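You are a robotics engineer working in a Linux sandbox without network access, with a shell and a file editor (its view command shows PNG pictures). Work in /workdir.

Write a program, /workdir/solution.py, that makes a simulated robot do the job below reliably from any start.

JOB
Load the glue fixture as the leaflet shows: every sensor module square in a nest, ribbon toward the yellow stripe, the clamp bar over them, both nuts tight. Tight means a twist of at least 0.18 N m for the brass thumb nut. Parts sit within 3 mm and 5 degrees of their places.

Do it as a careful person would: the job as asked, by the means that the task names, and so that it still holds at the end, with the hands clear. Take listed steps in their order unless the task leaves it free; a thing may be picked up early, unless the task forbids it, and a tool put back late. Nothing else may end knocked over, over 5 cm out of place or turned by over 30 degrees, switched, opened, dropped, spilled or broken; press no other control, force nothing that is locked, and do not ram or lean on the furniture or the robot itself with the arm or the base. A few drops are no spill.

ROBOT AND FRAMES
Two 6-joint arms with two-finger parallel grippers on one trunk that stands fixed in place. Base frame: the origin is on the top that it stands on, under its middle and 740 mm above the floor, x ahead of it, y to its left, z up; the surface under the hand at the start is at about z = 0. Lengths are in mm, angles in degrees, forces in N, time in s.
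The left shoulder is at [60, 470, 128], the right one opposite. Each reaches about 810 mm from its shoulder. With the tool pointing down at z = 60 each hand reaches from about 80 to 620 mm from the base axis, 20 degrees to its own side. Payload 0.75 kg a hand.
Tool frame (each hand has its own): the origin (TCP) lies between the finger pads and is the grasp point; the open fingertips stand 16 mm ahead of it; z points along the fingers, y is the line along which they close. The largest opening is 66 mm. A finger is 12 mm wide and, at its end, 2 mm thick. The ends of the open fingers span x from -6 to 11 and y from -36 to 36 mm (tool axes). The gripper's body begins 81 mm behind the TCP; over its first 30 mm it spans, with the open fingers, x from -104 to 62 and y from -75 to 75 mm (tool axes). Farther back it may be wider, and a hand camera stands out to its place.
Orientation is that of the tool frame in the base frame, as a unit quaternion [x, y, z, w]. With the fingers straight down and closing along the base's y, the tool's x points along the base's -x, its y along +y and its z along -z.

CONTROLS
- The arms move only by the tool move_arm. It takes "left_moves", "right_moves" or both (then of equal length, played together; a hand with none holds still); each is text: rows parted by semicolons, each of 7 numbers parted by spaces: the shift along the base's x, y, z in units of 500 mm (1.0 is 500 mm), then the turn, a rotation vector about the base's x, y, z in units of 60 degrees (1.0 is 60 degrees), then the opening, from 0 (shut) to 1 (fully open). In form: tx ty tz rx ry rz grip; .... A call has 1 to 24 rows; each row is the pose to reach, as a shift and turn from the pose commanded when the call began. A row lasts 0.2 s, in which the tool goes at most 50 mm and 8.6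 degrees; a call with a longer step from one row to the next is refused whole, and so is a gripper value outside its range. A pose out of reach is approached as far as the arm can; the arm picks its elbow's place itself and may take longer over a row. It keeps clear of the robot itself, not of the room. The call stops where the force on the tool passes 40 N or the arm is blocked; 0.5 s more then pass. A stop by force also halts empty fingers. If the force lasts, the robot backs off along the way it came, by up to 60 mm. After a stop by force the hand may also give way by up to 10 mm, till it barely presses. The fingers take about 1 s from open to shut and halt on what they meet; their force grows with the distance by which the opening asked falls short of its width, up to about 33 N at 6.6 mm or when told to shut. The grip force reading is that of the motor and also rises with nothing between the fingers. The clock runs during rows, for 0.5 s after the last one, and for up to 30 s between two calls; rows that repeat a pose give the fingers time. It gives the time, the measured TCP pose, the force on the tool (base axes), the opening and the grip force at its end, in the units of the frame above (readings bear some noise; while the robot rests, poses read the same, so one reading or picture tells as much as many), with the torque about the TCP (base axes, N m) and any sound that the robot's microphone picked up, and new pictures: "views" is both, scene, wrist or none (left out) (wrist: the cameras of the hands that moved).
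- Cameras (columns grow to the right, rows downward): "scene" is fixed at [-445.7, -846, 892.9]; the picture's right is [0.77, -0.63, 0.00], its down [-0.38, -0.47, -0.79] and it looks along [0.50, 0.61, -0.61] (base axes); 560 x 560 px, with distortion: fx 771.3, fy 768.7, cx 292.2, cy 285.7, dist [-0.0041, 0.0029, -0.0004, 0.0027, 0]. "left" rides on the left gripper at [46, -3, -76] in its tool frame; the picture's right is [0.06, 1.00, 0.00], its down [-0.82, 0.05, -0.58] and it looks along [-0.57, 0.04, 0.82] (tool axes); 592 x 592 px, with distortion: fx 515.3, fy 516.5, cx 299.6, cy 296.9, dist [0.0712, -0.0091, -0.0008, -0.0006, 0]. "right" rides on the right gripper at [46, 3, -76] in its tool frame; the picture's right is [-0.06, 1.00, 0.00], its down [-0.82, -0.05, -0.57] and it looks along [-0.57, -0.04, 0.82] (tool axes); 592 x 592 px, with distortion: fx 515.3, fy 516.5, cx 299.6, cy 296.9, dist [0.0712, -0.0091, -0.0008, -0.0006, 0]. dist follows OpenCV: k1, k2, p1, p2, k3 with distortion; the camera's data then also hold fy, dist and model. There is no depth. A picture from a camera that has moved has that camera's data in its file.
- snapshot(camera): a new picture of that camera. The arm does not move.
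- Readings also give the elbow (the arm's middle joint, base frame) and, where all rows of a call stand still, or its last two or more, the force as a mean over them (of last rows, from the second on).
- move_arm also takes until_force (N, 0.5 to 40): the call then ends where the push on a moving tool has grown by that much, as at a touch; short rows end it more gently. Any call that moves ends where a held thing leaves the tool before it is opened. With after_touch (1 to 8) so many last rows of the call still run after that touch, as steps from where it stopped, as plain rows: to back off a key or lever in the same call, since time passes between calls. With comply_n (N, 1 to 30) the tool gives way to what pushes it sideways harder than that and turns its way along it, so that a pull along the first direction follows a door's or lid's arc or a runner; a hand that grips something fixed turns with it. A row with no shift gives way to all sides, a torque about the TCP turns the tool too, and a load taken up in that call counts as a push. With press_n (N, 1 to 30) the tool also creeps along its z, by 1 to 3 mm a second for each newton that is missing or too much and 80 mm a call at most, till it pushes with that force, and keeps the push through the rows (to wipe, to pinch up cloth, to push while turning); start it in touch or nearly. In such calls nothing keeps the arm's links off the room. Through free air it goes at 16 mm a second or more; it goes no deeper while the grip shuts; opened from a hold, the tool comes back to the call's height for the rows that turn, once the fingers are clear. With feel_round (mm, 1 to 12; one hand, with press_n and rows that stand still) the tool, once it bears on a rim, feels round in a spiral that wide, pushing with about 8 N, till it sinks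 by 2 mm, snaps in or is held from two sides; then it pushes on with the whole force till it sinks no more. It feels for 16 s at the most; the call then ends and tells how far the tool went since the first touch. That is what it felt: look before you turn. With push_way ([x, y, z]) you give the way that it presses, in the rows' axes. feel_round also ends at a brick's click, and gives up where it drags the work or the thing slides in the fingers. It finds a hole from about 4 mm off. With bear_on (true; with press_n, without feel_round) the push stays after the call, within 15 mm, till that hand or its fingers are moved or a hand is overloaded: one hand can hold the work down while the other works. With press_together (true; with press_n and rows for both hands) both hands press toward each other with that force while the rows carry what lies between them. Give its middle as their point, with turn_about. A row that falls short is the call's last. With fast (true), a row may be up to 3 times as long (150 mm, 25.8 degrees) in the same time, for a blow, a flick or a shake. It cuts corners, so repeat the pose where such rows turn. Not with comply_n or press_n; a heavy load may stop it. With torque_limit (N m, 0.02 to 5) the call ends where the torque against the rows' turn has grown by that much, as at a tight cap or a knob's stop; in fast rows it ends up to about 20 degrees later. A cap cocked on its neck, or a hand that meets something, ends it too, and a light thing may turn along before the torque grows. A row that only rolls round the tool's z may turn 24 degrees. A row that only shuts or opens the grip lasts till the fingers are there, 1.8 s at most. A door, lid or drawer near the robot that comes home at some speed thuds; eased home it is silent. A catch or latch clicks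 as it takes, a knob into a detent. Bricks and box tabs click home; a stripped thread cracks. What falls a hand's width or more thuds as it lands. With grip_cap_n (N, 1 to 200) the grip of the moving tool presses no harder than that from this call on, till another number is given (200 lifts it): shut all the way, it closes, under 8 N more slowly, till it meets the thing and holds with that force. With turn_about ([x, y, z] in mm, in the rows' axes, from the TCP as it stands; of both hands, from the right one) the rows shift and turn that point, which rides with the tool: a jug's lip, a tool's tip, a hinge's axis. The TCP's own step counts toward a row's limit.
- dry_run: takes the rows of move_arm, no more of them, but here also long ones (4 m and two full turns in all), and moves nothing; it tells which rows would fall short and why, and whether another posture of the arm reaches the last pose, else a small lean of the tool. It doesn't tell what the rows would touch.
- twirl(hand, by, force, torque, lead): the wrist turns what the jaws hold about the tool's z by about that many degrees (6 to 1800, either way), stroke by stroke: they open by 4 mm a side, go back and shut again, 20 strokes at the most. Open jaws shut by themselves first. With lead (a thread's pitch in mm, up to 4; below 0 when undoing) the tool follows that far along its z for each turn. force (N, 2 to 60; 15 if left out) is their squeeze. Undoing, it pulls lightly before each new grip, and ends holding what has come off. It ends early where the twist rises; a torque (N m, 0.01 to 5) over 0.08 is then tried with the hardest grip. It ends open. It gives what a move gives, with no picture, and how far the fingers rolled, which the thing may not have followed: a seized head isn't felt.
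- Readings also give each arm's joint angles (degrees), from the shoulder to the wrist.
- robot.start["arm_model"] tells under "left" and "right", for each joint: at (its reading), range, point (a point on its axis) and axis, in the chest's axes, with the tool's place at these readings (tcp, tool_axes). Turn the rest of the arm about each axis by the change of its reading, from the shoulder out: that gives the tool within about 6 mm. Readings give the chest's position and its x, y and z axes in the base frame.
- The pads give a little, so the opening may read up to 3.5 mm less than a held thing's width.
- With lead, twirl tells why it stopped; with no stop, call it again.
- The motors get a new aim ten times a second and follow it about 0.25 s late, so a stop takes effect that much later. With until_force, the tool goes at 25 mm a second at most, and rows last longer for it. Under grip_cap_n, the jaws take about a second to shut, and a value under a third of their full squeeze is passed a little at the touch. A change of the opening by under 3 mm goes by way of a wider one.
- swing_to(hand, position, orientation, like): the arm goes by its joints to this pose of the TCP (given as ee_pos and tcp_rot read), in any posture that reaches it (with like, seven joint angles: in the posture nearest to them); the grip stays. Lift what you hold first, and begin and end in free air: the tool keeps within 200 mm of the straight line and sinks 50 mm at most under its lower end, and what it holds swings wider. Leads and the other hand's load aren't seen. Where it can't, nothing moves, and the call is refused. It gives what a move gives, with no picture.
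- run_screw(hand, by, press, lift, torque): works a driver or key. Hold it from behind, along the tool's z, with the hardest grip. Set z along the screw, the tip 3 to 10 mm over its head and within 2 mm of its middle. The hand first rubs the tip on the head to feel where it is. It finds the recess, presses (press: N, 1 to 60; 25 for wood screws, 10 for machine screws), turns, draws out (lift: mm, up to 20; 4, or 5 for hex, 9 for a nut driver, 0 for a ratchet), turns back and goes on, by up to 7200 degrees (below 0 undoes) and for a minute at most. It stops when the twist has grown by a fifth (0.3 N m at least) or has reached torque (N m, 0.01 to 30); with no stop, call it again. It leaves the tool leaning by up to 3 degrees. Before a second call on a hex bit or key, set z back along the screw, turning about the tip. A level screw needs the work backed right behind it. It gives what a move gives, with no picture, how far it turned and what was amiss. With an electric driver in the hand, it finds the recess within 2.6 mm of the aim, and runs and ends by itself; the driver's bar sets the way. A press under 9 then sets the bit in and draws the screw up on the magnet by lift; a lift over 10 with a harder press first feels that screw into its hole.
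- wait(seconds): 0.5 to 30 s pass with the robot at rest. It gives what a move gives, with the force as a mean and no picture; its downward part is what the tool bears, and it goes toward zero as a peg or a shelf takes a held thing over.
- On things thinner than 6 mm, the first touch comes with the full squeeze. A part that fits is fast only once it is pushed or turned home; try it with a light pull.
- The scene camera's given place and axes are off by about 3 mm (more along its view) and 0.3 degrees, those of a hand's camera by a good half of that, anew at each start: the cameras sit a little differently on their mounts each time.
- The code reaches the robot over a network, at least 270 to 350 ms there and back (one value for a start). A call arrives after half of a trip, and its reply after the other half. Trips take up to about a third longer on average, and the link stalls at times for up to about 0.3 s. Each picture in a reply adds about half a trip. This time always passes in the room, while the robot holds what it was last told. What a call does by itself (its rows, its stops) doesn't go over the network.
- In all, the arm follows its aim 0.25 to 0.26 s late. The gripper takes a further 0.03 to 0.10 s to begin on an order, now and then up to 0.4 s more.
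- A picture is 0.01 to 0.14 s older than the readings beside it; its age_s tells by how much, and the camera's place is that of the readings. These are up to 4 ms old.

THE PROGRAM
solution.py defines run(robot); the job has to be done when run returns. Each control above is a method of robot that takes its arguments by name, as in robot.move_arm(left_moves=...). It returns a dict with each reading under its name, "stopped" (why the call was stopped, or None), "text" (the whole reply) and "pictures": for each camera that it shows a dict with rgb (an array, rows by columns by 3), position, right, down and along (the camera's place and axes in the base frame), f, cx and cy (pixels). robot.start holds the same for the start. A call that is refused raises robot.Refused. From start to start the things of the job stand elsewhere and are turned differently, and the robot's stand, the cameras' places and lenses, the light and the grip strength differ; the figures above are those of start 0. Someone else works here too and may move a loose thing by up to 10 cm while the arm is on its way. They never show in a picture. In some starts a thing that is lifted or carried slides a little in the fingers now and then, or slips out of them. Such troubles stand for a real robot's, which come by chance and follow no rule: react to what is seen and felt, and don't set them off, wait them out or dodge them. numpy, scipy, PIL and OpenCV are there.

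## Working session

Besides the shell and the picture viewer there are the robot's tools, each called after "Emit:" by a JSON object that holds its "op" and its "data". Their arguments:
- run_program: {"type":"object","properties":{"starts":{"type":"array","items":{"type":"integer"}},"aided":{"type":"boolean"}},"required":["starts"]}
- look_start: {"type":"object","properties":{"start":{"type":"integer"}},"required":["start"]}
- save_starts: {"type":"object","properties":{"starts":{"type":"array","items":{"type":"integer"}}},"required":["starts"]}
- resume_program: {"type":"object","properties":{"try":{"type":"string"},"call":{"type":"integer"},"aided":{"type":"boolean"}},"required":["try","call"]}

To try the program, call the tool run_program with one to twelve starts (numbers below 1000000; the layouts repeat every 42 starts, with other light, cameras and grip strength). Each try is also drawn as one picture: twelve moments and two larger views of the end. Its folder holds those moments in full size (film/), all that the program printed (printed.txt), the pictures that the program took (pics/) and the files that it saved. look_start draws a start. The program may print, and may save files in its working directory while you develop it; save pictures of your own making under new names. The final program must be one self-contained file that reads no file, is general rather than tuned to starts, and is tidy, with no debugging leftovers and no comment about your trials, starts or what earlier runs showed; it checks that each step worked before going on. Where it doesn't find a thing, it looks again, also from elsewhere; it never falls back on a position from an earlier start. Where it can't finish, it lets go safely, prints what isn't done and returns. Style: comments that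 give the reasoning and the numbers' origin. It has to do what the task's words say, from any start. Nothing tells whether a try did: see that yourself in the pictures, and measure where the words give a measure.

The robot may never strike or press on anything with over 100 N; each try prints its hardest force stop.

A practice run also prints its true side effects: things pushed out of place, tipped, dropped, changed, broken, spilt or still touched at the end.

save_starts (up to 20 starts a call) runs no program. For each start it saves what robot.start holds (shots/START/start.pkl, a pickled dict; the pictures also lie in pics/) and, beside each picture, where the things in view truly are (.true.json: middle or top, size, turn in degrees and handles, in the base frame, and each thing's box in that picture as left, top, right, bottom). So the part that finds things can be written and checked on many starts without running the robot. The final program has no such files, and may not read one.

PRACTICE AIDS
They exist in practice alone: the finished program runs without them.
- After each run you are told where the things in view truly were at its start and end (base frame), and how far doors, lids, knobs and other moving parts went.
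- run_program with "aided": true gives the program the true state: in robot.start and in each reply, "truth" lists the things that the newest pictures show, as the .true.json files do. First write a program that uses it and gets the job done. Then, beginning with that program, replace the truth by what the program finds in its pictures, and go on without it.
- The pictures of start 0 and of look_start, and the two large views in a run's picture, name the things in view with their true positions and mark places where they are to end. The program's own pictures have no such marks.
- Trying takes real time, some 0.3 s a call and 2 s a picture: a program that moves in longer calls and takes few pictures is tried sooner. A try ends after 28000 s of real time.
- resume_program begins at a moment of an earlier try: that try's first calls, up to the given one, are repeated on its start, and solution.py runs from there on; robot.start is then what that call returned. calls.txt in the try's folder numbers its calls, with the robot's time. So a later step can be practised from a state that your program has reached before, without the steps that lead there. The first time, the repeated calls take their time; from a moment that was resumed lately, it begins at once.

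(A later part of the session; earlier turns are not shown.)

```bash
cd /workdir && cat src/25_models.py src/30_fitting.py src/45_views.py
```

```text
# The dimensions below were measured from camera pictures of the parts, to about 0.2 mm.
# Fixture frame: origin under the plate's middle, x toward the yellow stripe, y along the row of nests.
NEST_YS, NEST_FLOOR, RIM_TOP = (75, 25, -25, -75), 16.0, 20.3
STUD_YS, COLLAR_TOP, STUD_TOP = (118, -118), 28.0, 44.0
BAR_THICK, NUT_WIDTH = 8.0, 25.5


def fixture_shape():
    pieces = [("steel side", box(-47.4, 47.4, -137.3, 137.3, 0, 11.3)),
              ("steel", box(-47.4, 47.4, -137.3, 137.3, 11.3, 12.1)),
              ("mat", box(-24.85, 24.85, -99.85, 99.85, 12.1, NEST_FLOOR)),
              ("stripe", box(29.1, 44.9, -99.85, 99.85, 12.1, 12.3))]
    # A rim's section (outward, up): a low wall with a flared lead-in.
    section = [(0, NEST_FLOOR), (0, 18.7), (1.9, RIM_TOP), (2.87, 19.45), (2, NEST_FLOOR)]
    for y in NEST_YS:
        for s in (-1, 1):
            pieces.append(("rim", [(s * (17.8 + o), y + e * 14.4, z) for o, z in section for e in (-1, 1)]))
            pieces.append(("rim", [(e * 20.5, y + s * (11.8 + o), z) for o, z in section for e in (-1, 1)]))
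    for y in STUD_YS:
        pieces += [("steel side", lathe(0, y, [(7.9, 12.1), (7.9, COLLAR_TOP - 0.6)])),
                   ("steel", lathe(0, y, [(7.9, COLLAR_TOP - 0.6), (7.3, COLLAR_TOP)])),
                   ("steel", lathe(0, y, [(3, COLLAR_TOP), (3, STUD_TOP - 0.7), (2.3, STUD_TOP)], 12))]
    return Shape(pieces)


def module_shape():
    """Origin under the middle, x toward the ribbon: a seated module has the fixture's axes."""
    def ring(a, b, z):
        return [(i * x, j * y, z) for x, y in ((a, b - 0.6), (a - 0.6, b)) for i in (-1, 1) for j in (-1, 1)]
    return Shape([("board", box(-16.9, 16.9, -10.9, 10.9, 0, 2.9)),
                  ("housing", ring(16.25, 10.15, 2.9) + ring(16.25, 10.15, 10.8) + ring(15.75, 9.65, 11.3)),
                  ("board", box(-15.2, -5.6, -9, -0.75, 11.3, 11.6)),
                  ("housing", lathe(3.5, 0, [(8.1, 11.3), (8.1, 16.4)])),
                  ("lens", lathe(3.5, 0, [(7.3, 16.4), (5, 17.5)])),
                  ("lens", lathe(3.5, 0, [(5, 17.5), (5, 25.6)])),
                  ("chip", box(12.35, 15.9, -1, 6.8, 11.3, 12.3)),
                  ("plug", box(13.35, 14.9, 0.4, 5.5, 12.3, 13.5)),
                  ("ribbon", [(x + t, y, z) for x, z in ((13, 13.5), (10, 27)) for t in (0, 0.5) for y in (1, 4.6)])])


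def bar_shape():
    """Origin under the middle, x toward the yellow edge: the fitted bar has the fixture's axes."""
    ys = [-129.8] + [y + s * 9.8 for y in NEST_YS[::-1] for s in (-1, 1)] + [129.8]
    pieces = [("stripe", box(18.2, 22.9, -100, 100, BAR_THICK, BAR_THICK + 0.1))]
    for material, z0, z1 in (("bar side", 0, BAR_THICK - 0.3), ("bar", BAR_THICK - 0.3, BAR_THICK)):
        pieces += [(material, box(-22.9, -5.9, -129.8, 129.8, z0, z1)),
                   (material, box(17.1, 22.9, -129.8, 129.8, z0, z1))]
        pieces += [(material, box(-5.9, 17.1, a, b, z0, z1)) for a, b in zip(ys[::2], ys[1::2])]
    pieces += [("bar side", lathe(0, y, [(3.6, BAR_THICK), (3.6, BAR_THICK + 0.05)], 12)) for y in STUD_YS]
    return Shape(pieces)


def nut_shape():
    """Origin under the boss that the knurled disc stands on."""
    return Shape([("brass", lathe(0, 0, [(7, 0), (7, 5)], 12)),
                  ("brass", lathe(0, 0, [(12, 5), (12.75, 5.7), (12.75, 14.3), (12, 15)], 24))])


def leaflet_shape():
    """An A3 card that leans back by 27 degrees; origin under the middle of its lower edge, x toward its back."""
    return Shape([("paper", [(x, y, z) for x, z in ((0, 0), (135, 265), (193, 0)) for y in (-210, 210)])])


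def stand_shape():
    """The robot's own trunk (foot, block and backward leaning pole) and the bases of its arms, in the base frame."""
    pieces = [lathe(0, 0, [(48, 0), (48, 45)], 12), lathe(0, 0, [(34, 45), (34, 105)], 12),
              lathe(0, 0, [(24, 105)], 12) + lathe(-135, 0, [(24, 500)], 12)]
    for y in (470, -470):
        pieces += [lathe(60, y, [(105, 0), (105, 18)], 12), lathe(60, y, [(72, 18), (56, 80), (56, 150)], 12)]
    return Shape([("finger", points) for points in pieces])


TIP_Z, TIP_X = 15.7, 3.5  # the middle of the fingertips' edge, in the tool's frame


def finger_shape(opening):
    section = [(8.5, 0, TIP_Z), (-1.5, 0, TIP_Z), (8.5, 1.6, TIP_Z), (-1.5, 1.6, TIP_Z),
               (-24.8, 6.3, -50), (22, 6.3, -50), (23, 25, -50), (-24.8, 25, -50)]
    return Shape([("finger", [(x, s * (opening / 2 + y), z) for x, y, z in section]) for s in (-1, 1)])


@functools.lru_cache(64)
def hand_balls(opening):
    """The hand as balls (x, y, z, radius) in the tool's frame: points on the fingers, closest near their tips."""
    balls = [(TIP_X - 5 * t + a * (5 + 18.5 * t), s * (opening / 2 + y), TIP_Z - 65.7 * t, 0)
             for t in np.linspace(0, 1, 11) ** 1.7 for y in (6.3 * t, 1.6 + 23.4 * t)
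             for a in np.linspace(-1, 1, 5) for s in (-1, 1)]
    for s in (-1, 1):  # the fingers' carriages and their rail
        balls += [(0, s * (opening / 2 + 20), -76, 26), (0, s * 24, -105, 36), (0, s * 20, -145, 34)]
    # The housing that stands out on one side, the camera on the other, and the wrist.
    return np.array(balls + [(-80, 0, -110, 32), (-50, 0, -115, 28), (46, 0, -88, 18), (0, 0, -200, 42)])


# ---------------------------------------------------------------- fitting a shape to a picture


class Outline:
    """The points where a shape at pose T (in the camera) should show a change of colour in the picture."""

    def __init__(self, picture, shape, T, others=(), spacing=4.0):
        e, eye = shape.edges, np.r_[inv(T)[:3, 3], 1]
        e = e[(e[:, 6:10] @ eye > 0) != (e[:, 10:14] @ eye > 0)]  # one face seen, the other not
        a, b = apply(T, e[:, :3]), apply(T, e[:, 3:6])
        length = np.linalg.norm(unit(a) - unit(b), axis=1) * picture.f
        count = np.where(length > 1, np.ceil(length / spacing), 0).astype(int)
        ids = np.repeat(np.arange(len(e)), count)
        share = (np.arange(len(ids)) - np.repeat(np.cumsum(count) - count, count) + 0.5) / count[ids]
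        e = e[ids]
        points = e[:, :3] + share[:, None] * (e[:, 3:6] - e[:, :3])
        seen = apply(T, points)
        keep = (seen[:, 2] > 20) & picture.inside(picture.project(seen), 3)
        e, points, seen = e[keep], points[keep], seen[keep]
        pixels, piece = picture.project(seen), e[:, 14].astype(int)
        along = unit(picture.project(apply(T, points + 0.1 * unit(e[:, 3:6] - e[:, :3]))) - pixels)
        normal = np.c_[along[:, 1], -along[:, 0]]
        middle = picture.project(apply(T, points + 0.1 * unit(shape.spheres[piece, :3] - points)))
        normal *= -np.sign(((middle - pixels) * normal).sum(1))[:, None]  # outward from the piece
        keep = np.zeros(len(points), bool)
        contrast = np.zeros((len(points), 3))
        if len(points):
            # Keep a point only if its piece is in sight just inside it and something else shows just outside.
            rays = picture.rays(np.vstack([pixels - 1.2 * normal, pixels + 1.2 * normal]))
            inner, outer = cast([(shape, T), *others], rays)[1].reshape(2, -1)
            depth = cast([(shape, T), *others], picture.rays(pixels + 0.3 * normal))[0]
            contrast = picture.palette[outer] - picture.palette[inner]
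            keep = ((inner == shape.material[piece]) & (depth > np.linalg.norm(seen, axis=1) - 0.8)
                    & (np.linalg.norm(contrast, axis=1) > 0.25))
        self.points, self.pixels, self.normal = points[keep], pixels[keep], normal[keep]
        self.contrast, self.piece = contrast[keep], piece[keep]

    def __len__(self):
        return len(self.points)

    def response(self, picture, steps):
        """How well the picture shows each point's change of colour at these steps along its normal (about 0 to 1)."""
        along = np.c_[self.normal[:, 1], -self.normal[:, 0]]
        places = self.pixels[:, None] + self.normal[:, None] * np.r_[steps[0] - 1, steps, steps[-1] + 1][:, None]
        colour = sum(picture.sample(places + k * along[:, None]) for k in (-1, 0, 1)) / 3
        level = cv2.blur(colour, (7, 1)) + 8
        change = colour[:, 2:] - colour[:, :-2]
        way = unit(self.contrast)[:, None]
        relative = change / level[:, 1:-1]
        fitting = (relative * way).sum(2)
        fitting -= 0.5 * np.linalg.norm(relative - fitting[..., None] * way, axis=2)
        # The peak's place is read from the plain change, which unlike the relative one is not drawn to the dark side.
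        return fitting / (0.5 * np.linalg.norm(self.contrast, axis=1)[:, None]), (change * way).sum(2)

    def search(self, picture, reach):
        """The offset along each normal to the best matching edge, and that match's weight."""
        steps = np.arange(-reach - 1, reach + 2.0)
        match, change = self.response(picture, steps)
        peak = (change[:, 1:-1] >= change[:, :-2]) & (change[:, 1:-1] > change[:, 2:])
        worth = np.clip(match[:, 1:-1], 0, 0.7) * peak * np.exp(-0.5 * (steps[1:-1] / (0.8 * reach)) ** 2)
        rows, k = np.arange(len(self)), worth.argmax(1) + 1
        before, at, after = change[rows, k - 1], change[rows, k], change[rows, k + 1]
        offset = steps[k] + np.clip(0.5 * (before - after) / np.minimum(before - 2 * at + after, -1e-6), -0.5, 0.5)
        return offset, np.clip((match[rows, k] - 0.08) / 0.35, 0, 1) * (worth.max(1) > 0)


class Fit:
    """A fitted pose T in the camera, the share of the outline found there, and the pose's covariance."""

    def __init__(self, T, share=0.0, count=0, covariance=None):
        self.T, self.share, self.count = T, share, count
        self.worth = share * np.sqrt(count)
        self.covariance = np.eye(6) * 1e4 if covariance is None else covariance


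def fit(picture, shape, T, others=(), prior=None, spread=(30, 30, 30, 10, 10, 10), reaches=(10, 7, 5, 3, 3, 2)):
    """Moves a shape from T till its outline lies on the picture's edges.

    `spread` tells how far (mm, degrees, in the shape's own axes) it may lie from the pose `prior`.
    """
    prior = T if prior is None else prior
    pull = np.diag(1 / np.square(np.array(spread, float)))
    for reach in reaches:
        line = Outline(picture, shape, T, others)
        if len(line) < 12:
            return Fit(T)
        offset, weight = line.search(picture, reach)
        goal = ((line.pixels + line.normal * offset[:, None]) * line.normal).sum(1)

        def across(U):
            return (picture.project(apply(U, line.points)) * line.normal).sum(1)

        for scale in (reach, 0.6 * reach, 0.4 * reach):
            now = across(T)
            J = np.stack([across(T @ pose(d[:3], d[3:])) - now for d in 0.01 * np.eye(6)], 1) / 0.01
            miss = goal - now
            # Neighbouring points err alike, so each counts as a measurement good to 1.5 px only.
            w = weight / (1 + (miss / max(scale, 0.8)) ** 2) ** 2 / 1.5 ** 2
            away = inv(prior) @ T
            information = J.T @ (J * w[:, None]) + pull
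            step = np.linalg.solve(information, J.T @ (w * miss) - pull @ np.r_[away[:3, 3], turn_of(away)])
            T = T @ pose(step[:3], step[3:])
    # The shapes are good to 0.5 mm, which from close by is more than the edges' 1.5 px.
    allowed = np.maximum(1.5, 0.5 * picture.f / apply(T, line.points)[:, 2])
    found = (weight > 0.25) & (np.abs(goal - across(T)) < allowed)
    return Fit(T, found.mean(), int(found.sum()), np.linalg.inv(information))


def rings(*circles):
    """Edges, as pairs of points, round level circles given as (radii by turns, height, number of corners)."""
    edges = []
    for radii, z, count in circles:
        a, r = np.arange(count + 1) * 2 * np.pi / count, np.resize(radii, count + 1)
        points = np.c_[r * np.cos(a), r * np.sin(a), np.full(count + 1, z)]
        edges.append(np.stack([points[:-1], points[1:]], 1))
    return np.vstack(edges)


# The nut's sharp edges: the bore's mouth and three rims with 24 teeth each; and the boss's end if it lies upside down.
TEETH = rings((3.35, 15, 16), ((12.3, 11.7), 15, 48), ((13, 12.35), 14.3, 48), ((13, 12.35), 5.7, 48))
BOSS = rings((7, 20, 24))
OVER = pose((0, 0, 20), (180, 0, 0))  # turns a nut over, its disc staying where it is


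def shows_top(T, steepness=0.45):
    """Whether a nut at pose T in the camera turns its top that way (by this cosine), its teeth 1.5 px deep or more."""
    return norm(T[:3, 3]) < 200 and inv(T)[2, 3] - 10 > steepness * norm(T[:3, 3])


def fit_teeth(picture, T, rough):
    """The pose of a nut seen from close by, `rough` mm about T. It mirrors its surroundings, so any edge counts.

    The share tells how far the best pose stands out from the others: about 1 for a nut, under 0.7 for none.
    """
    middles, eye = TEETH.mean(1), inv(T)[:3, 3]
    teeth = TEETH[(middles[:, 2] > 10) | (((eye - middles) * unit(middles * (1, 1, 0))).sum(1) > 15)]
    top, sight = T @ pose((0, 0, 15)), unit(eye - (0, 0, 15))
    slopes = [cv2.Sobel(picture.image, -1, dx, 1 - dx) / 8 for dx in (1, 0)]

    def varied(x):
        """x holds shifts in the top's plane and along the line of sight, and a turn; each unit is about a pixel."""
        return top @ pose(0.2 * np.r_[x[:2], 0] + x[2] * sight, x[3:]) @ pose((0, 0, -15))

    def strength(x, shifts=np.zeros((1, 2)), edges=teeth, summary=np.mean):
        a, b = np.moveaxis(picture.project(apply(varied(x), edges)), 1, 0)
        places = np.stack([a + t * (b - a) for t in (0.2, 0.5, 0.8)]).reshape(1, -1, 2) + shifts[:, None]
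        gx, gy = (picture.sample(places, slope).reshape(len(shifts), 3, -1, 3).mean(1) for slope in slopes)
        along = unit(b - a)
        return summary(np.sqrt(np.linalg.norm(gx * along[:, 1:] - gy * along[:, :1], axis=2)), 1)

    def grid(half, step):
        line = np.arange(-half, half + step, step) * picture.f / top[2, 3]
        return np.stack(np.meshgrid(line, line), -1).reshape(-1, 2)

    shifts = grid(rough, 0.3)
    starts = [np.array([0, 0, depth * rough, 0, 0, yaw]) for depth in (-0.7, 0, 0.7) for yaw in range(0, 15, 3)]
    coarse = np.array([strength(x, shifts) for x in starts])
    found = []
    for k in np.argsort(-coarse.max(1))[:3]:
        ray = inv(top)[:3, :3] @ picture.rays(picture.project(top[:3, 3]) + shifts[coarse[k].argmax()])[0]
        start = starts[k] + np.r_[(inv(top)[:2, 3] - ray[:2] * inv(top)[2, 3] / ray[2]) / 0.2, 0, 0, 0, 0]
        simplex = start + 1.5 * np.vstack([np.zeros(6), np.eye(6)])
        found.append(minimize(lambda x: -strength(x)[0], start, method="Nelder-Mead",
                              options={"initial_simplex": simplex, "xatol": 0.1, "fatol": 1e-3}))
    best = min(found, key=lambda result: result.fun)
    U = varied(best.x) @ flat(0, 0, 0, -yaw_of(inv(T) @ varied(best.x)))
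    seen = Fit(U, -0.55 * (best.fun / np.median(strength(best.x, grid(6, 1))) + 1), len(teeth))
    # Where the boss's edge would be, a plain top shows a fifth of the teeth's strength, and a boss over half of it.
    seen.shows_boss = strength(best.x, edges=BOSS, summary=np.median)[0] > -0.35 * best.fun
    return seen


# ---------------------------------------------------------------- finding things by their colours
LIGHT, DARK, YELLOW, BLUE, GREEN, DEEP_GREEN = range(6)


def ramp(x, zero, one):
    return np.clip((x - zero) / (one - zero), 0, 1)


class View(Picture):
    """A hand camera's picture. Its place follows the arm's offsets, also those found after it was taken."""

    def __init__(self, arm, data):
        super().__init__(data)
        self.arm, self.read = arm, arm.read
        self.fingers = (finger_shape(arm.width), inv(arm.mount))
        # The green bench top gives the white balance. Its excess of green is the same in warm and in cold light.
        r, g, b = np.moveaxis(np.log(self.image + 4), 2, 0)
        bench = (np.abs(2 * g - r - b - 0.39) < 0.13) & (np.abs(r - b) < 0.45) & (g > np.log(60))
        if bench.mean() > 0.08:
            arm.bench = np.median(self.image[bench], axis=0)
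        r, g, b = np.moveaxis(np.log(self.image * (COLOURS["table"] / arm.bench) + 4), 2, 0)
        level = np.exp((r + g + b) / 3) / np.mean(COLOURS["table"])
        yellow, blue = ramp(r - b, 0.15, 0.35) * ramp(level, 0.35, 0.5), ramp(b - r, 0.3, 0.45)
        dark = ramp(level, 0.85, 0.65) * np.maximum(ramp(g - r, 0.2, 0.12), ramp(level, 0.55, 0.4))
        green = ramp(g - r, 0.1, 0.18) * (1 - blue) * (1 - dark)
        light = ramp(level, 0.75, 0.95) * (1 - np.maximum(np.maximum(yellow, blue), green))
        kinds = light, dark * (1 - yellow) * (1 - blue), yellow, blue, green, ramp(g - np.maximum(r, b), 0.25, 0.4)
        self.kinds = [(255 * kind).astype(np.uint8) for kind in kinds]
        grid = np.stack(np.meshgrid(np.arange(2, self.width, 4), np.arange(2, self.height, 4)), -1)
        covered = np.isfinite(cast([self.fingers], self.rays(grid))[0]).reshape(grid.shape[:2])
        covered = cv2.dilate(covered.astype(np.uint8), np.ones((3, 3)))
        self.clear = 1 - cv2.resize(covered, (self.width, self.height)).astype(np.float32)

    def hues(self):
        """This view with its hues stressed over its brightness, which misleads where brass glints or a shadow falls."""
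        def stressed(colours):
            logs = np.log(colours + 6)
            return 2 * logs - 1.55 * logs.mean(-1, keepdims=True) + 2.5

        view = copy.copy(self)
        view.image = np.exp(stressed(self.image * (COLOURS["table"] / self.arm.bench))).astype(np.float32)
        view.palette = stressed(np.exp(self.palette))
        return view

    def camera_at(self, offsets):
        return forward(self.arm.side, self.read + offsets) @ self.arm.mount

    @property
    def camera(self):
        return self.camera_at(self.arm.offsets)

    def pixels(self, points):
        return self.project(apply(inv(self.camera), points))

    def on_table(self, pixels):
        """The x and y at which the rays of these pixels meet the table."""
        eye, rays = self.camera[:3, 3], self.rays(pixels) @ self.camera[:3, :3].T
        return eye[:2] - eye[2] * rays[:, :2] / np.minimum(rays[:, 2:], -1e-3)

    def from_above(self, corner, size, cell, z):
        """The kinds of colour and the visible part of a level patch at height z, as maps indexed [x, y]."""
        x, y = np.meshgrid(*(corner[k] + cell * np.arange(size[k]) for k in (0, 1)), indexing="ij")
        pixels = self.pixels(np.dstack([x, y, np.full_like(x, z)]))
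        seen = self.sample(pixels, self.clear) * self.inside(pixels).astype(np.float32)
        return np.dstack([self.sample(pixels, kind) * seen / 255 for kind in self.kinds]), seen


def rect(x, y, half_x, half_y, middle_x=0):
    return (np.abs(x - middle_x) < half_x) & (np.abs(y) < half_y)


# A pattern lists regions of a thing's top view as (kind of colour, whether it should be there, region).
def fixture_pattern(x, y):
    return [(LIGHT, True, rect(x, y, 46, 136) & ~rect(x, y, 38, 101, 12)), (DARK, True, rect(x, y, 24, 99)),
            (YELLOW, True, rect(x, y, 8, 99, 37)), (LIGHT, False, rect(x, y, 62, 152) & ~rect(x, y, 51, 141))]


def module_pattern(x, y):
    lens = np.hypot(x, y) < 8
    return [(LIGHT, True, rect(x, y, 16, 10) & ~lens), (DARK, True, lens),
            (LIGHT, False, rect(x, y, 24, 18) & ~rect(x, y, 18, 12))]


def flank_pattern(x, y):
    """A module that lies on its side shows its housing as a light strip."""
    return [(LIGHT, True, rect(x, y, 14, 3)), (LIGHT, False, rect(x, y, 26, 16) & ~rect(x, y, 19, 8))]


def underside_pattern(x, y):
    """A module that lies on its head shows its circuit board."""
    return [(DEEP_GREEN, True, rect(x, y, 13, 6)), (DEEP_GREEN, False, rect(x, y, 26, 19) & ~rect(x, y, 20, 13))]


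def bar_pattern(x, y):
    return [(DARK, True, rect(x, y, 22, 129) & ~rect(x, y, 16, 100, 9)), (YELLOW, True, rect(x, y, 3, 100, 20.3)),
            (DARK, False, rect(x, y, 36, 143) & ~rect(x, y, 27, 134))]


def nut_pattern(x, y):
    r = np.hypot(x, y)
    return [(YELLOW, True, (r > 4) & (r < 12)), (YELLOW, False, (r > 17) & (r < 22))]


def tray_pattern(x, y):
    return [(BLUE, True, rect(x, y, 43, 98)), (BLUE, False, rect(x, y, 58, 113) & ~rect(x, y, 47, 102))]


def leaflet_pattern(x, y):
    """Only the foot of the card, since its upper part lies elsewhere in each view."""
    return [(LIGHT, True, rect(x, y, 15, 205, 17)), (GREEN, True, rect(x, y, 15, 205, -17)),
            (GREEN, True, rect(x, y, 12, 240, 10) & (np.abs(y) > 214))]


class Kind:
    """A kind of thing: its shape and its pattern, which lies at height `top` and is sought on a grid of `cell` mm."""

    def __init__(self, name, shape, pattern=None, top=0, cell=5, yaws=()):
        self.name, self.shape, self.top, self.cell, self.yaws = name, shape, top, cell, yaws
        self.radius = np.hypot(*shape.corners[:, :2].T).max()
        self.low, self.high = shape.corners.min(0), shape.corners.max(0)
        line = cell * np.arange(-(self.radius + 20) // cell + 1, (self.radius + 20) // cell + 1)
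        x, y = np.meshgrid(line, line, indexing="ij")
        self.masks = [[(kind, there, (mask / mask.sum()).astype(np.float32))
                       for kind, there, mask in pattern(x * c + y * s, y * c - x * s)]
                      for c, s in zip(np.cos(np.radians(yaws)), np.sin(np.radians(yaws)))]

    def lying(self, T, tip):
        """The pose of such a thing at the place of T, but tipped by this turn, its lowest corner at that height."""
        corners = apply(pose(turn=tip), self.shape.corners)
        return T @ pose(np.r_[-(corners.min(0) + corners.max(0))[:2] / 2, -corners[:, 2].min()], tip)

    def spot(self, views, most, least=0.1):
        """The poses on the table in which the pattern matches best, the best first."""
        corners = np.vstack([view.on_table([(u, v) for u in (0, view.width) for v in (0, view.height)])
                             for view in views])
        low, high = np.clip((corners.min(0) - self.radius / 2, corners.max(0) + self.radius / 2), *BENCH)
        size = ((high - low) // self.cell).astype(int) + 1
        kinds, seen = map(sum, zip(*(view.from_above(low, size, self.cell, self.top) for view in views)))
        kinds, seen = kinds / np.maximum(seen, 1e-3)[..., None], np.minimum(seen, 1)
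        best, yaw = np.zeros((2, *seen.shape))
        for angle, regions in zip(self.yaws, self.masks):
            # What no view shows counts as a poor match, but not as a contradiction.
            score = np.prod([0.3 + cv2.filter2D(((kinds[..., kind] if there else 1 - kinds[..., kind]) - 0.3) * seen,
                                                -1, mask, borderType=cv2.BORDER_CONSTANT)
                             for kind, there, mask in regions], axis=0)
            best, yaw = np.maximum(score, best), np.where(score > best, angle, yaw)
        found = []
        while len(found) < most and best.max() > least:
            i, j = np.unravel_index(best.argmax(), best.shape)
            found.append(flat(*(low + self.cell * np.array([i, j])), 0, yaw[i, j]))
            cv2.circle(best, (int(j), int(i)), int(max(20, self.radius / 2) / self.cell), 0, -1)
        return found


BENCH = np.array([[-150.0, -750.0], [650.0, 750.0]])  # all that a hand can reach
FIXTURE = Kind("fixture", fixture_shape(), fixture_pattern, 14, 5, np.arange(0, 360, 5))
MODULE = Kind("sensor module", module_shape(), module_pattern, 12, 2, np.arange(0, 180, 15))
FALLEN = [Kind("fallen module", MODULE.shape, pattern, 16, 2, MODULE.yaws)
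          for pattern in (underside_pattern, flank_pattern)]
BAR = Kind("clamp bar", bar_shape(), bar_pattern, 8, 3, np.arange(0, 360, 3))
NUT = Kind("thumb nut", nut_shape(), nut_pattern, 13, 2, np.zeros(1))
TRAY = Kind("tray", Shape([("tray", box(-45, 45, -100, 100, 0, 8))]), tray_pattern, 8, 3, np.arange(0, 180, 3))
LEAFLET = Kind("leaflet", leaflet_shape(), leaflet_pattern, 0, 4, np.arange(-90, 90, 2))
STAND = Kind("robot's stand", stand_shape())

# How much each kind of colour (light, dark, yellow, blue, green, deep green) speaks for a module's or nut's material.
EVIDENCE = np.zeros((len(COLOURS) + 1, 6), np.float32)
EVIDENCE[[MATERIAL[name] for name in ("housing", "lens", "board", "plug", "brass")]] = [
    (1, -0.3, -1, -1, -1, 0), (-0.7, 0.7, 0, -1, -1, 0), (-0.7, 0.2, 0, -1, 0.2, 0.5), (0, 0, 0, 4, 0, 0),
    (-0.7, -0.3, 1, -1, -1, 0)]


def match(view, kind, T, tips, slide=12, half=34):
    """Draws a part near T as this view would show it, tipped and turned every way, and slides each drawing to match.

    Returns (evidence, share of the evidence possible, pose), the best first.
    """
    middle, z = T[:2, 3], T[2, 3] + kind.top
    kinds, _ = view.from_above(middle - half - slide, [2 * (half + slide) + 1] * 2, 1, z)
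    x, y = np.meshgrid(*(m + np.arange(-half, half + 1) for m in middle), indexing="ij")
    eye = inv(view.camera)
    rays = unit(apply(eye, np.c_[x.ravel(), y.ravel(), np.full(x.size, z)]))
    found = []
    for U in (kind.lying(level(T) @ flat(0, 0, 0, yaw), tip) for tip in tips for yaw in range(0, 360, 10)):
        piece = kind.shape.cast(eye @ U, rays)[1].reshape(x.shape)
        drawn = EVIDENCE[np.where(piece < 0, -1, kind.shape.material[piece])]
        score = sum(cv2.matchTemplate(kinds[..., k].copy(), drawn[..., k].copy(), cv2.TM_CCORR) for k in range(6))
        shift = np.array(np.unravel_index(score.argmax(), score.shape)) - slide
        found.append((score.max(), score.max() / max(drawn.max(2).sum(), 1), moved(U, *shift)))
    return sorted(found, key=lambda entry: -entry[0])
```

```bash
cd /workdir && cat src/60_planning.py; cat devwrap.py mk.sh; ls runs/045_start226/pics | head -8; ls runs/045_start226/pics | wc -l
```

```text
# ---------------------------------------------------------------- planning
CARRY = 66.0  # the fingertips' height on the way: what they hold clears the studs (44) and an askew module (47)
NEAR_BASE = 225.0  # nearer to its shoulder than this, the robot refuses some of a hand's poses


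def carry_height(kind):
    """The bar is carried higher, since one end dips by up to 60 mm when it swings in the fingers."""
    return CARRY + 50 if kind is BAR else CARRY


def tips_of(T):
    return apply(T, (TIP_X, 0, TIP_Z))


def raised(T, height=CARRY):
    return moved(T, z=max(height - tips_of(T)[2], 0))


def backed(T, height=CARRY):
    """As raised, but along the fingers, so that the camera keeps in view what they point at."""
    return T @ pose((0, 0, min(tips_of(T)[2] - height, 0) / max(-T[2, 2], 0.5)))


class Grasp:
    """A way to grip a part across `width`: T is the tool's pose in the part's frame. Leaning lengthens the reach.

    The tips are `height` over the part's underside: a module's must end above its nest's rim (4.3 mm), a nut's must
    reach below its disc (5 mm), and the thin bar is taken as deep as the table allows, or it swings in the pads.
    A nut sits near the wrist's axis, to be spun; the others between the tips' middles.
    A part that has fallen over is gripped from its side or from below, the tips a little past its body's middle.
    A bar that leans on its edge is pinched from corner to corner, the tips 4 mm past the farther one.
    """

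    def __init__(self, kind, turn, lean, width, cost=0, along=0, higher=0, roll=0):
        self.lean, self.width = lean, width
        self.cost = cost + abs(lean) / 6 + 40 * (abs(lean) > 80)  # such a grip cannot set it on its feet
        height = {MODULE: 6.2, BAR: 2.5, NUT: 2.8}[kind] + higher + 0.06 * abs(lean)
        tips = pose((-0.7 if kind is NUT else -TIP_X, 0, -TIP_Z))
        if abs(lean) > 40:
            height, tips = {MODULE: 5.6, NUT: 10}[kind], pose((-TIP_X, 0, (4 if abs(lean) < 110 else 2) - TIP_Z))
        if roll:
            height, tips = BAR_THICK / 2, pose((-TIP_X, 0, 10 - TIP_Z))
        self.T = flat(0, along, height, turn) @ pose(turn=(roll, 0, 0)) @ pose(turn=(0, lean, 0)) @ DOWN @ tips


LEANS = [0] + [s * lean for lean in (12, 24, 36, 48, 60, 75, 90, 105, 120, 138) for s in (1, -1)]
GRASPS = {
    MODULE: [Grasp(MODULE, turn, lean, width, cost) for lean in LEANS[:5]
             for turn, width, cost in ((0, 20.3, 0), (180, 20.3, 0), (90, 32.5, 2), (-90, 32.5, 2))],
    BAR: [Grasp(BAR, turn, lean, 45.8) for lean in LEANS[:5] for turn in (90, -90)],
    NUT: [Grasp(NUT, turn, lean, NUT_WIDTH) for lean in LEANS[:3] for turn in range(0, 360, 30)],
}
# These only serve to get a part out of a tight spot or to right it: askew, leaning far, higher up or off its middle.
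ROUGH_GRASPS = {
    MODULE: [Grasp(MODULE, turn + skew, lean, width, abs(skew) / 5) for lean in LEANS for skew in (0, 15, -15, 30, -30)
             for turn, width in ((0, 20.3), (180, 20.3), (90, 32.5), (-90, 32.5))],
    BAR: [Grasp(BAR, turn, lean, 45.8, abs(along) / 5 + abs(roll), along, 1, roll) for roll in (0, 25, -25)
          for lean in LEANS[:7] for turn in (90, -90) for along in (0, 25, -25, 50, -50, 80, -80)],
    NUT: [Grasp(NUT, turn, lean, NUT_WIDTH, higher=4) for lean in LEANS for turn in range(0, 360, 30)],
}


def body_balls(kind):
    """Points that fill a part's bounding box, as balls."""
    lines = [np.linspace(a, b, int((b - a) / 9) + 2) for a, b in zip(kind.low, kind.high)]
    return np.stack(np.meshgrid(*lines, 0), -1).reshape(-1, 4)


def carried(T, balls):
    return np.c_[apply(T, balls[:, :3]), balls[:, 3]]


class Planner:
    """Chooses hands, grips and ways that the arms can reach and that keep clear of everything known."""

    def __init__(self, scene):
        self.scene = scene
        self.failures = []  # arms and tool poses with which a step has failed

    def gaps(self, arm, q, balls, leave_out=()):
        """The distances from the forearm and from balls that ride with the tool to each thing."""
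        forearm = np.array([(x, 0, 0, 36) for x in (150, 200, 250)])
        balls = np.vstack([carried(forward(arm.side, q), balls), carried(elbow_frame(arm.side, q), forearm)])
        return self.scene.gaps(balls, leave_out)

    def strain(self, arm, poses, balls, leave_out=(), table=0.0):
        """The cost of working in these tool poses: more with little room, a stretched elbow or a wrist near its end."""
        if tilt_of(poses[0] @ DOWN) > 50 or (carried(poses[0], balls) @ (0, 0, 1, -1.15)).min() < table - 0.7:
            return np.inf
        postures = [reach(arm.side, T) for T in poses]
        if any(q is None for q in postures):
            return np.inf
        gaps = np.min([self.gaps(arm, q, balls, leave_out) for q in postures], axis=0)
        stretch = max(ramp(q[2], 62, 34) * 5 + ramp(abs(q[5]), 150, 169) * 3 for q in postures)
        return np.inf if gaps.min() < 0.3 else stretch + (12 / (gaps + 2) - 12 / 32).sum()

    def access(self, arm, part, T, grasp):
        """The (strain, opening) for gripping a part, or letting it go, where it lies at pose T."""
        tool = T @ grasp.T
        cost = grasp.cost / 2 + sum(4 for hand, U in self.failures if hand is arm and rows_between(U, tool) < 1)
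        if part.kind is NUT and self.scene.on_stud(T):
            # A leaning hand cannot spin it, and the camera has to look along the fixture to find the stud.
            end = unit((T - self.scene.fixture.T)[:2, 3])
            if grasp.lean or tool[:2, 0] @ end < 0.7:
                return np.inf, 0
            # At the far end an arm is stretched and soft, and its wrist has little turn left to start the thread.
            cost += 30 * (arm.side * end[1] < 0)
        table = min(Thing(part.kind, T).corners[:, 2].min(), 0)  # a part that seems to lie lower shows the arm's error
        poses, best = [tool, raised(tool, carry_height(part.kind)), backed(tool)], (np.inf, 0)
        for room, extra in ((18, 0), (8, 3)):
            if best[0] > cost + extra + 2:
                strain = self.strain(arm, poses, hand_balls(grasp.width + room), [part], table)
                best = min(best, (strain + cost + extra, grasp.width + room))
        refused = np.isfinite(best[0]) and norm(outward_of(arm.side, tool)) < NEAR_BASE and not arm.allowed(tool)
        return (np.inf, 0) if refused else best

    def options(self, part, T):
        """The strain of each arm with each grasp."""
        return np.array([[self.access(arm, part, T, grasp)[0] for grasp in GRASPS[part.kind]]
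                         for arm in self.scene.arms])

    def rough_grip(self, part, T):
        """The best (cost, arm, grasp) for merely lifting a part from pose T."""
        return min(((self.access(arm, part, T, grasp)[0], arm, grasp)
                    for arm in self.scene.arms for grasp in ROUGH_GRASPS[part.kind]), key=lambda way: way[0])

    def direct(self, part, starts, ends):
        """The best (cost, arm, grasp) from the options at the start and at the end."""
        grasps = GRASPS[part.kind]
        if part.kind is NUT:  # it is round, so the hand may arrive turned any way
            leans = np.array([grasp.lean for grasp in grasps])
            ends = np.transpose([ends[:, leans == lean].min(1) for lean in leans])
        hand, k = np.unravel_index((starts + ends).argmin(), starts.shape)
        return (starts + ends)[hand, k], self.scene.arms[hand], grasps[k]

    def free_spots(self, part, places, yaws=(0, 180, 30, 210, -30, 150, 60, 240, -60, 120, 90, -90)):
        """Poses on the table at these places where the part would lie well clear of all else, with their costs."""
        spots = [flat(x, y, 0, yaw_of(self.scene.fixture.T) + yaw) for x, y in places for yaw in yaws
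                 if norm((x, abs(y)) - SHOULDER[:2]) > NEAR_BASE + 15]
        balls = body_balls(part.kind)
        gaps = [self.scene.gaps(carried(T, balls[balls[:, 2] == 0]), [part]).min() for T in spots]
        return [((30 - gap) / 5, T) for gap, T in zip(gaps, spots) if gap > 12]

    def transfer(self, part, goal):
        """The next move toward a goal as (cost, arm, grasp, spot): straight there, or to a spot to be taken anew."""
        starts, ends = self.options(part, part.T), self.options(part, goal)
        best = (*self.direct(part, starts, ends), None)
        relay = 8  # the cost of setting down and picking up once more
        if best[0] > relay + 4 and np.isfinite(starts).any() and np.isfinite(ends).any():
            # Both hands reach a band along the middle of the bench.
            places = [(x, y) for x in range(90, 400, 30) for y in range(-90, 91, 30)]
            spots = self.free_spots(part, places, [0]) if part.kind is NUT else self.free_spots(part, places)
            spots.sort(key=lambda spot: spot[0] + np.hypot(spot[1][0, 3] - 60, abs(spot[1][1, 3]) + 470) / 20)
            for k, (cost, T) in enumerate(spots):
                if k > 12 and np.isfinite(best[0]) or k > 80:
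                    break
                between = self.options(part, T)
                first, second = self.direct(part, starts, between), self.direct(part, between, ends)
                total = relay + cost + first[0] + second[0]
                if total < best[0]:
                    best = (total, *first[1:], T)
        return best

    def resting_place(self, arm):
        """The pose on the table in which the load is best left with this grip, or None.

        A part that sits far askew in the fingers may be beyond righting in one go. Let go 30 degrees off upright it
        falls on its feet; otherwise it is laid on its side, to be taken anew. The fingertips may reach the table 4 mm
        before it.
        """
        load, here, balls = arm.load, arm.tool[:2, 3], hand_balls(arm.width + 12)
        axis = unit(np.cross(load.T[2, :3], (0, 0, -1)))  # tipping the part about this axis rights the tool
        spots = self.free_spots(load, [(x, y) for x in range(90, 500, 40) for y in range(-400, 401, 40)])
        spots = sorted(((cost + norm(T[:2, 3] - here) / 40, T) for cost, T in spots), key=lambda spot: spot[0])
        best = (np.inf, None)
        for tip in (0, 20, 30, 90, 102):
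            for cost, spot in spots:
                total = cost + tip / 4
                if total < best[0]:
                    T = load.kind.lying(spot, tip * axis)
                    tool = T @ inv(load.T)
                    total += self.strain(arm, [tool, raised(tool, carry_height(load.kind))], balls, table=-4)
                    total += ramp(tilt_of(tool @ DOWN), 30, 50) * 8
                    if tip > 45 and total < best[0]:  # the next grip has to be a better one
                        total += np.clip(self.rough_grip(load, load.kind.lying(spot, 90 * axis))[0] - 12, 0, 20)
                    best = min(best, (total, T), key=lambda b: b[0])
        return best[1]

    def route(self, arm, T):
        """Joint angles from where the arm is to a tool pose, drawing the hand in and up as far as things require."""
        start, goal = arm.joints, reach(arm.side, T, 0)
        if goal is None:
            raise Trouble(f"the {arm.name} arm does not reach {T[:3, 3].round()}")
        balls = hand_balls(arm.width)[::-1]
        if arm.load:
            balls = np.vstack([balls, carried(arm.load.T, body_balls(arm.load.kind))])
        needed = np.minimum(np.minimum(self.gaps(arm, start, balls), self.gaps(arm, goal, balls)) - 2, 10)

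        def drawn(q, radius, rise):
            U = forward(arm.side, q)
            out = outward_of(arm.side, U)
            return reach(arm.side, moved(U, *(unit(out) * (np.clip(norm(out), *radius) - norm(out)) + (0, 0, rise))), 0)

        def sweep(a, b):
            """The joints move evenly, but the height is held to its straight course."""
            heights = forward(arm.side, a)[2, 3], forward(arm.side, b)[2, 3]
            path = subdivided([a, b], 4.0)
            poses = [forward(arm.side, q) for q in path]
            return [reach(arm.side, moved(U, z=np.interp(k + 1, (0, len(path)), heights) - U[2, 3]), 0)
                    for k, U in enumerate(poses)]

        for rise in (0, 40, 100, 200):
            for radius in ((NEAR_BASE, 999), (NEAR_BASE, 450), (270, 380), (300, 300), (0, 999)):
                corners = [start, drawn(start, radius, rise), drawn(goal, radius, rise), goal]
                if any(q is None for q in corners):
                    continue
                path = [q for a, b in zip(corners, corners[1:]) for q in sweep(a, b)]
                if all(q is not None and (self.gaps(arm, q, balls) > needed).all() for q in path):
                    return path
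        raise Trouble(f"the {arm.name} arm finds no clear way to {T[:3, 3].round()}")

    def stroke(self, arm):
        """The least and the greatest twist of the wrist through which the gripper's body can spin where it is."""
        def room(twist):
            return self.gaps(arm, np.r_[arm.joints[:5], -arm.side * twist], balls[balls[:, 3] > 0]).min()

        balls = hand_balls(FULL_OPENING)
        needed = min(12, room(arm.twist) - 5)
        blocked = [twist for twist in range(-180, 181, 10) if abs(twist) > 170 or room(twist) < needed]
        return max(t for t in blocked if t < arm.twist) + 20, min(t for t in blocked if t > arm.twist) - 20

    def viewpoint(self, arm, point, distance, roll):
        """The best (cost, tool pose) that shows a point steeply and clear of the fingers, the wrist near this roll."""
        sight = arm.mount[:3, :3] @ unit(np.array([0, -0.2, 1]))
        balls, best = hand_balls(FULL_OPENING), (np.inf, None)
        for lean in (-22, -5, 10):
            for heading in range(0, 360, 30):
                T = flat(0, 0, 0, heading) @ pose(turn=(0, -lean, 0)) @ DOWN
                T[:3, 3] = point - T[:3, :3] @ (arm.mount[:3, 3] + distance * sight)
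                cost = self.strain(arm, [T], balls) + abs(lean + 22) / 10
                if np.isfinite(cost):
                    best = min(best, (cost + abs(reach(arm.side, T)[5] - roll) / 25, T), key=lambda b: b[0])
        return best


# ======== development only
import pickle, time, traceback
def wrap(angle): return (angle + 180) % 360 - 180
np.set_printoptions(precision=1, suppress=True, linewidth=200)
DEV = dict(truth=[], n=0, t=0, views=[], F=None, log=open('dev.txt', 'w'))
def say(*a): print('[%d %.0fs]' % (DEV['n'], DEV['t']), *a, file=DEV['log'], flush=True)
def six(T): return np.r_[T[:3, 3], turn_of(T)]
class Spy:
    def __init__(s, robot): s.robot, s.start, s.Refused = robot, robot.start, robot.Refused
    def __getattr__(s, name):
        f = getattr(s.robot, name)
        def call(**k):
            DEV['n'] += 1
            r = f(**k)
            DEV['t'] = r.get('time_s', DEV['t'])
            if r.get('pictures'): DEV['truth'] = r.get('truth', []); DEV['pic'] = r['pictures']
            DEV['r'] = r
            if name == 'move_arm':
                h = 'left' if 'left_moves' in k else 'right'
                DEV.setdefault('calls', []).append((DEV['n'], h, np.array([x.split() for x in k[h + '_moves'].split(';')], float), r['time_s'], r[h + '_joint angles'], r[h + '_ee_pos'], r['stopped'], r[h + '_wrist_force']))
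            if r.get('stopped'): say(name, 'stopped:', r.get('stopped'))
            return r
        return call
def true_near(kind, p):
    names = {MODULE: ('sensor module', 13.5, 0), BAR: ('clamp bar', 4, 90), NUT: ('brass thumb nut', 7.5, 0)}
    n, h, dy = names[kind]
    c = [(norm(np.array(t['centre']) - p), t) for t in DEV['truth'] if t['name'] == n]
    if not c or DEV['F'] is None: return ''
    t = min(c, key=lambda x: x[0])[1]
    return 'true %s yaw %d tilt %d' % (np.array(t['centre']) - (*DEV['F'], h), wrap(t['yaw'] + dy), t['tilt'])
def wrap_method(cls, name, after=None, before=None):
    f = getattr(cls, name)
    def g(s, *a, **k):
        if before: before(s, *a, **k)
        r = f(s, *a, **k)
        if after: after(s, r, *a, **k)
        return r
    setattr(cls, name, g)
def _measure(s, r, view, kind, guesses, spread, leave_out=(), rough=6.0):
    if not DEV.get('loud') or r.count < 12 or (DEV.get('detecting') and r.share < .6): return
    T = view.camera @ r.T
    if kind is FIXTURE:
        if r.count > 30: say('      fixture %.2f/%d' % (r.share, r.count), six(inv(guesses[0]) @ T))
    else: say('      %s %.2f/%d moved' % (kind.name, r.share, r.count), six(inv(guesses[0]) @ T), 'at', six(inv(s.fixture.T) @ T), true_near(kind, T[:3, 3]))
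wrap_method(Scene, 'measure', _measure)
wrap_method(Scene, 'detect', lambda *a, **k: DEV.update(detecting=0), lambda *a, **k: DEV.update(detecting=1))
def _look(s, r):
    job = DEV['job']
    DEV['views'].append(dict(n=DEV['n'], hand=s.name, pic={k: v for k, v in DEV['pic'][s.name].items()}, mount=s.mount, read=s.read, bench=s.bench, width=s.width,
        offsets=s.offsets, load=s.load and (s.load.kind.name, s.load.T), things=[(t.kind.name, t.T, t.placed) for t in job.scene.things], truth=DEV['truth']))
wrap_method(Arm, 'look', _look)
wrap_method(Arm, 'settle', lambda s, r, T: say('    settled', difference(T, s.tool)))
wrap_method(Arm, 'move', lambda s, r, T, **k: (k.get('touching') or k.get('pace',1)<.2) and say('    pushed' if k.get('touching') else '    slow', difference(T, s.tool)))
wrap_method(Arm, 'nudge', None, lambda s, T, touching=False: say('    nudge from', difference(T, s.tool)))
wrap_method(Arm, 'set_opening', lambda s, r, o, *f: say('    opening', round(o), '->', s.width))
wrap_method(Worker, 'off_slot', lambda s, r, arm, slot: say('    off_slot', np.array(r), 'rel', six(inv(s.scene.fixture.T @ slot) @ arm.tool @ arm.load.T), 'tips', apply(inv(arm.load.T), (TIP_X, 0, TIP_Z))))
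wrap_method(Worker, 'pick', None, lambda s, arm, part, g: say('PICK', arm.name, part.kind.name, six(part.T), 'lean', g.lean, 'width', g.width))
wrap_method(Worker, 'set_down', None, lambda s, arm, T: say('SET DOWN', six(T)))
wrap_method(Worker, 'insert', None, lambda s, arm, slot, *a: say('INSERT', six(slot), 'q', arm.joints))
wrap_method(Worker, 'start_thread', None, lambda s, arm: say('SCREW', tipsF(arm)))
wrap_method(Job, 'search', None, lambda s, kind: (s.scene.lost or not s.scene.loose(kind)) and say('SEARCH', s.scene.lost))
wrap_method(Worker, 'put_aside', None, lambda s, arm: say('PUT ASIDE'))
def tipsF(arm): return apply(inv(DEV['job'].scene.fixture.T) @ arm.tool, (0, 0, TIP_Z))
def _roll(s, r, angle, step=20, **k):
    m = np.array(DEV['r'][s.name + '_moment'])
    say('    roll %d' % angle, k.get('torque_limit', ''), r, 'twist %.1f' % s.twist, 'M %.2f' % (m @ forward(s.side, s.read)[:3, 2]), 'tips', tipsF(s), 'tilt %.1f' % tilt_of(s.tool @ DOWN), 'w', s.width, 'lag', turn_of(inv(forward(s.side, s.read)) @ s.facing), 'F', DEV['r'][s.name + '_wrist_force'])
wrap_method(Arm, 'roll', _roll)
_print = print
def print(*a, **k):
    if 'file' not in k: say('TROUBLE', *a)
    _print(*a, **k)
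def _survey(s, r):
    DEV['loud'] = True
    for t in s.scene.things[1:]: say('  ', t.kind.name, six(t.T), t.worth)
    say('offsets', s.arms[0].offsets, s.arms[1].offsets)
wrap_method(Job, 'survey', _survey)
def state_of(job):
    return dict(n=DEV['n'], F=DEV['F'], things=[(t.kind.name, t.T, t.worth, t.placed) for t in job.scene.things], cov=job.scene.calibration.covariance,
                arms=[dict({k: getattr(a, k) for k in ('facing', 'offsets', 'lead', 'push', 'opening', 'bench', 'mount')}, load=a.load and (a.load.kind.name, a.load.T)) for a in job.arms])
def checkpoint(job, *a): DEV.setdefault('states', {})[DEV['n']] = state_of(job)
wrap_method(Job, 'advance', None, checkpoint)
wrap_method(Worker, 'insert', None, checkpoint)
RESUME = None
def restore(robot):
    K = {k.name: k for k in (FIXTURE, MODULE, BAR, NUT, TRAY, LEAFLET, STAND)}
    st = RESUME; DEV['n'] = st['n']; DEV['F'] = st['F']; DEV['loud'] = True
    robot.start = dict(robot.wait(seconds=0.5)); robot.start['pictures'] = {h: robot.snapshot(camera=h)['pictures'][h] for h in ('left', 'right')}
    if st['F'] is None: DEV['F'] = None
    job = DEV['job'] = Job(robot); S = job.scene; S.things = []
    for n, T, c, p in st['things']:
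        S.things.append(Thing(K[n], T, c)); S.things[-1].placed = p
    S.fixture = S.all(FIXTURE)[0]; S.calibration = Calibration(job.arms, S.fixture); S.calibration.covariance = st['cov']
    for a, d in zip(job.arms, st['arms']):
        a.__dict__.update(d); a.load = d['load'] and Thing(K[d['load'][0]], d['load'][1])
    return job
_init = Job.__init__
def _job_init(s, robot): DEV['job'] = s; _init(s, robot)
Job.__init__ = _job_init
_run = run
def dev_main(robot):
    if not RESUME: return _run(robot)
    job = restore(robot)
    job.work()
    job.withdraw()
wrap_method(Worker, 'fetch', None, lambda s, part: say('FETCH', part.kind.name, six(part.T)))
wrap_method(Worker, 'wring', lambda s, r, *a: say('  WRUNG %.2f' % r, DEV['r'][a[0].name + '_grasp_force']))
wrap_method(Job, 'review', None, lambda s, kind: say('REVIEW'))
wrap_method(Job, 'seated', lambda s, r, part, slot, view: say('  SEATED', r, part.kind.name))
wrap_method(Job, 'withdraw', lambda s, r: say('END', [(t.kind.name[-3:], bool(t.placed)) for t in s.scene.things if t.kind in SLOTS], 'real %.0f s' % (time.time() - T0), 'cpu %.0f' % time.process_time()))
T0 = time.time()
def run(robot):
    m = [t['centre'] for t in robot.start.get('truth', []) if t['name'] == 'sensor module' and t['centre'][2] > 25]
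    if m: DEV['F'] = round((m[0][0] - 10) / 50) * 50 + 10, round((m[0][1] + 30) / 50) * 50
    try: dev_main(Spy(robot))
    except Exception: say(traceback.format_exc()); print(traceback.format_exc()[-600:])
    for v in DEV['views']: v['pic']['rgb'] = cv2.imencode('.png', np.asarray(v['pic']['rgb']))[1]
    pickle.dump(dict(views=DEV['views'], states=DEV.get('states'), calls=DEV.get('calls'), start={k: v for k, v in robot.start.items() if k != 'pictures'}), open('log.pkl', 'wb'))
#!/bin/bash
cd /workdir; cat src/[1-9]*.py devwrap.py "$@" > solution.py; python -c "import ast;ast.parse(open('solution.py').read())"; python -m pyflakes solution.py 2>/dev/null | head
000_left.json
000_left.png
000_right.json
000_right.png
000_scene.json
000_scene.png
006_left.json
006_left.png
378
```

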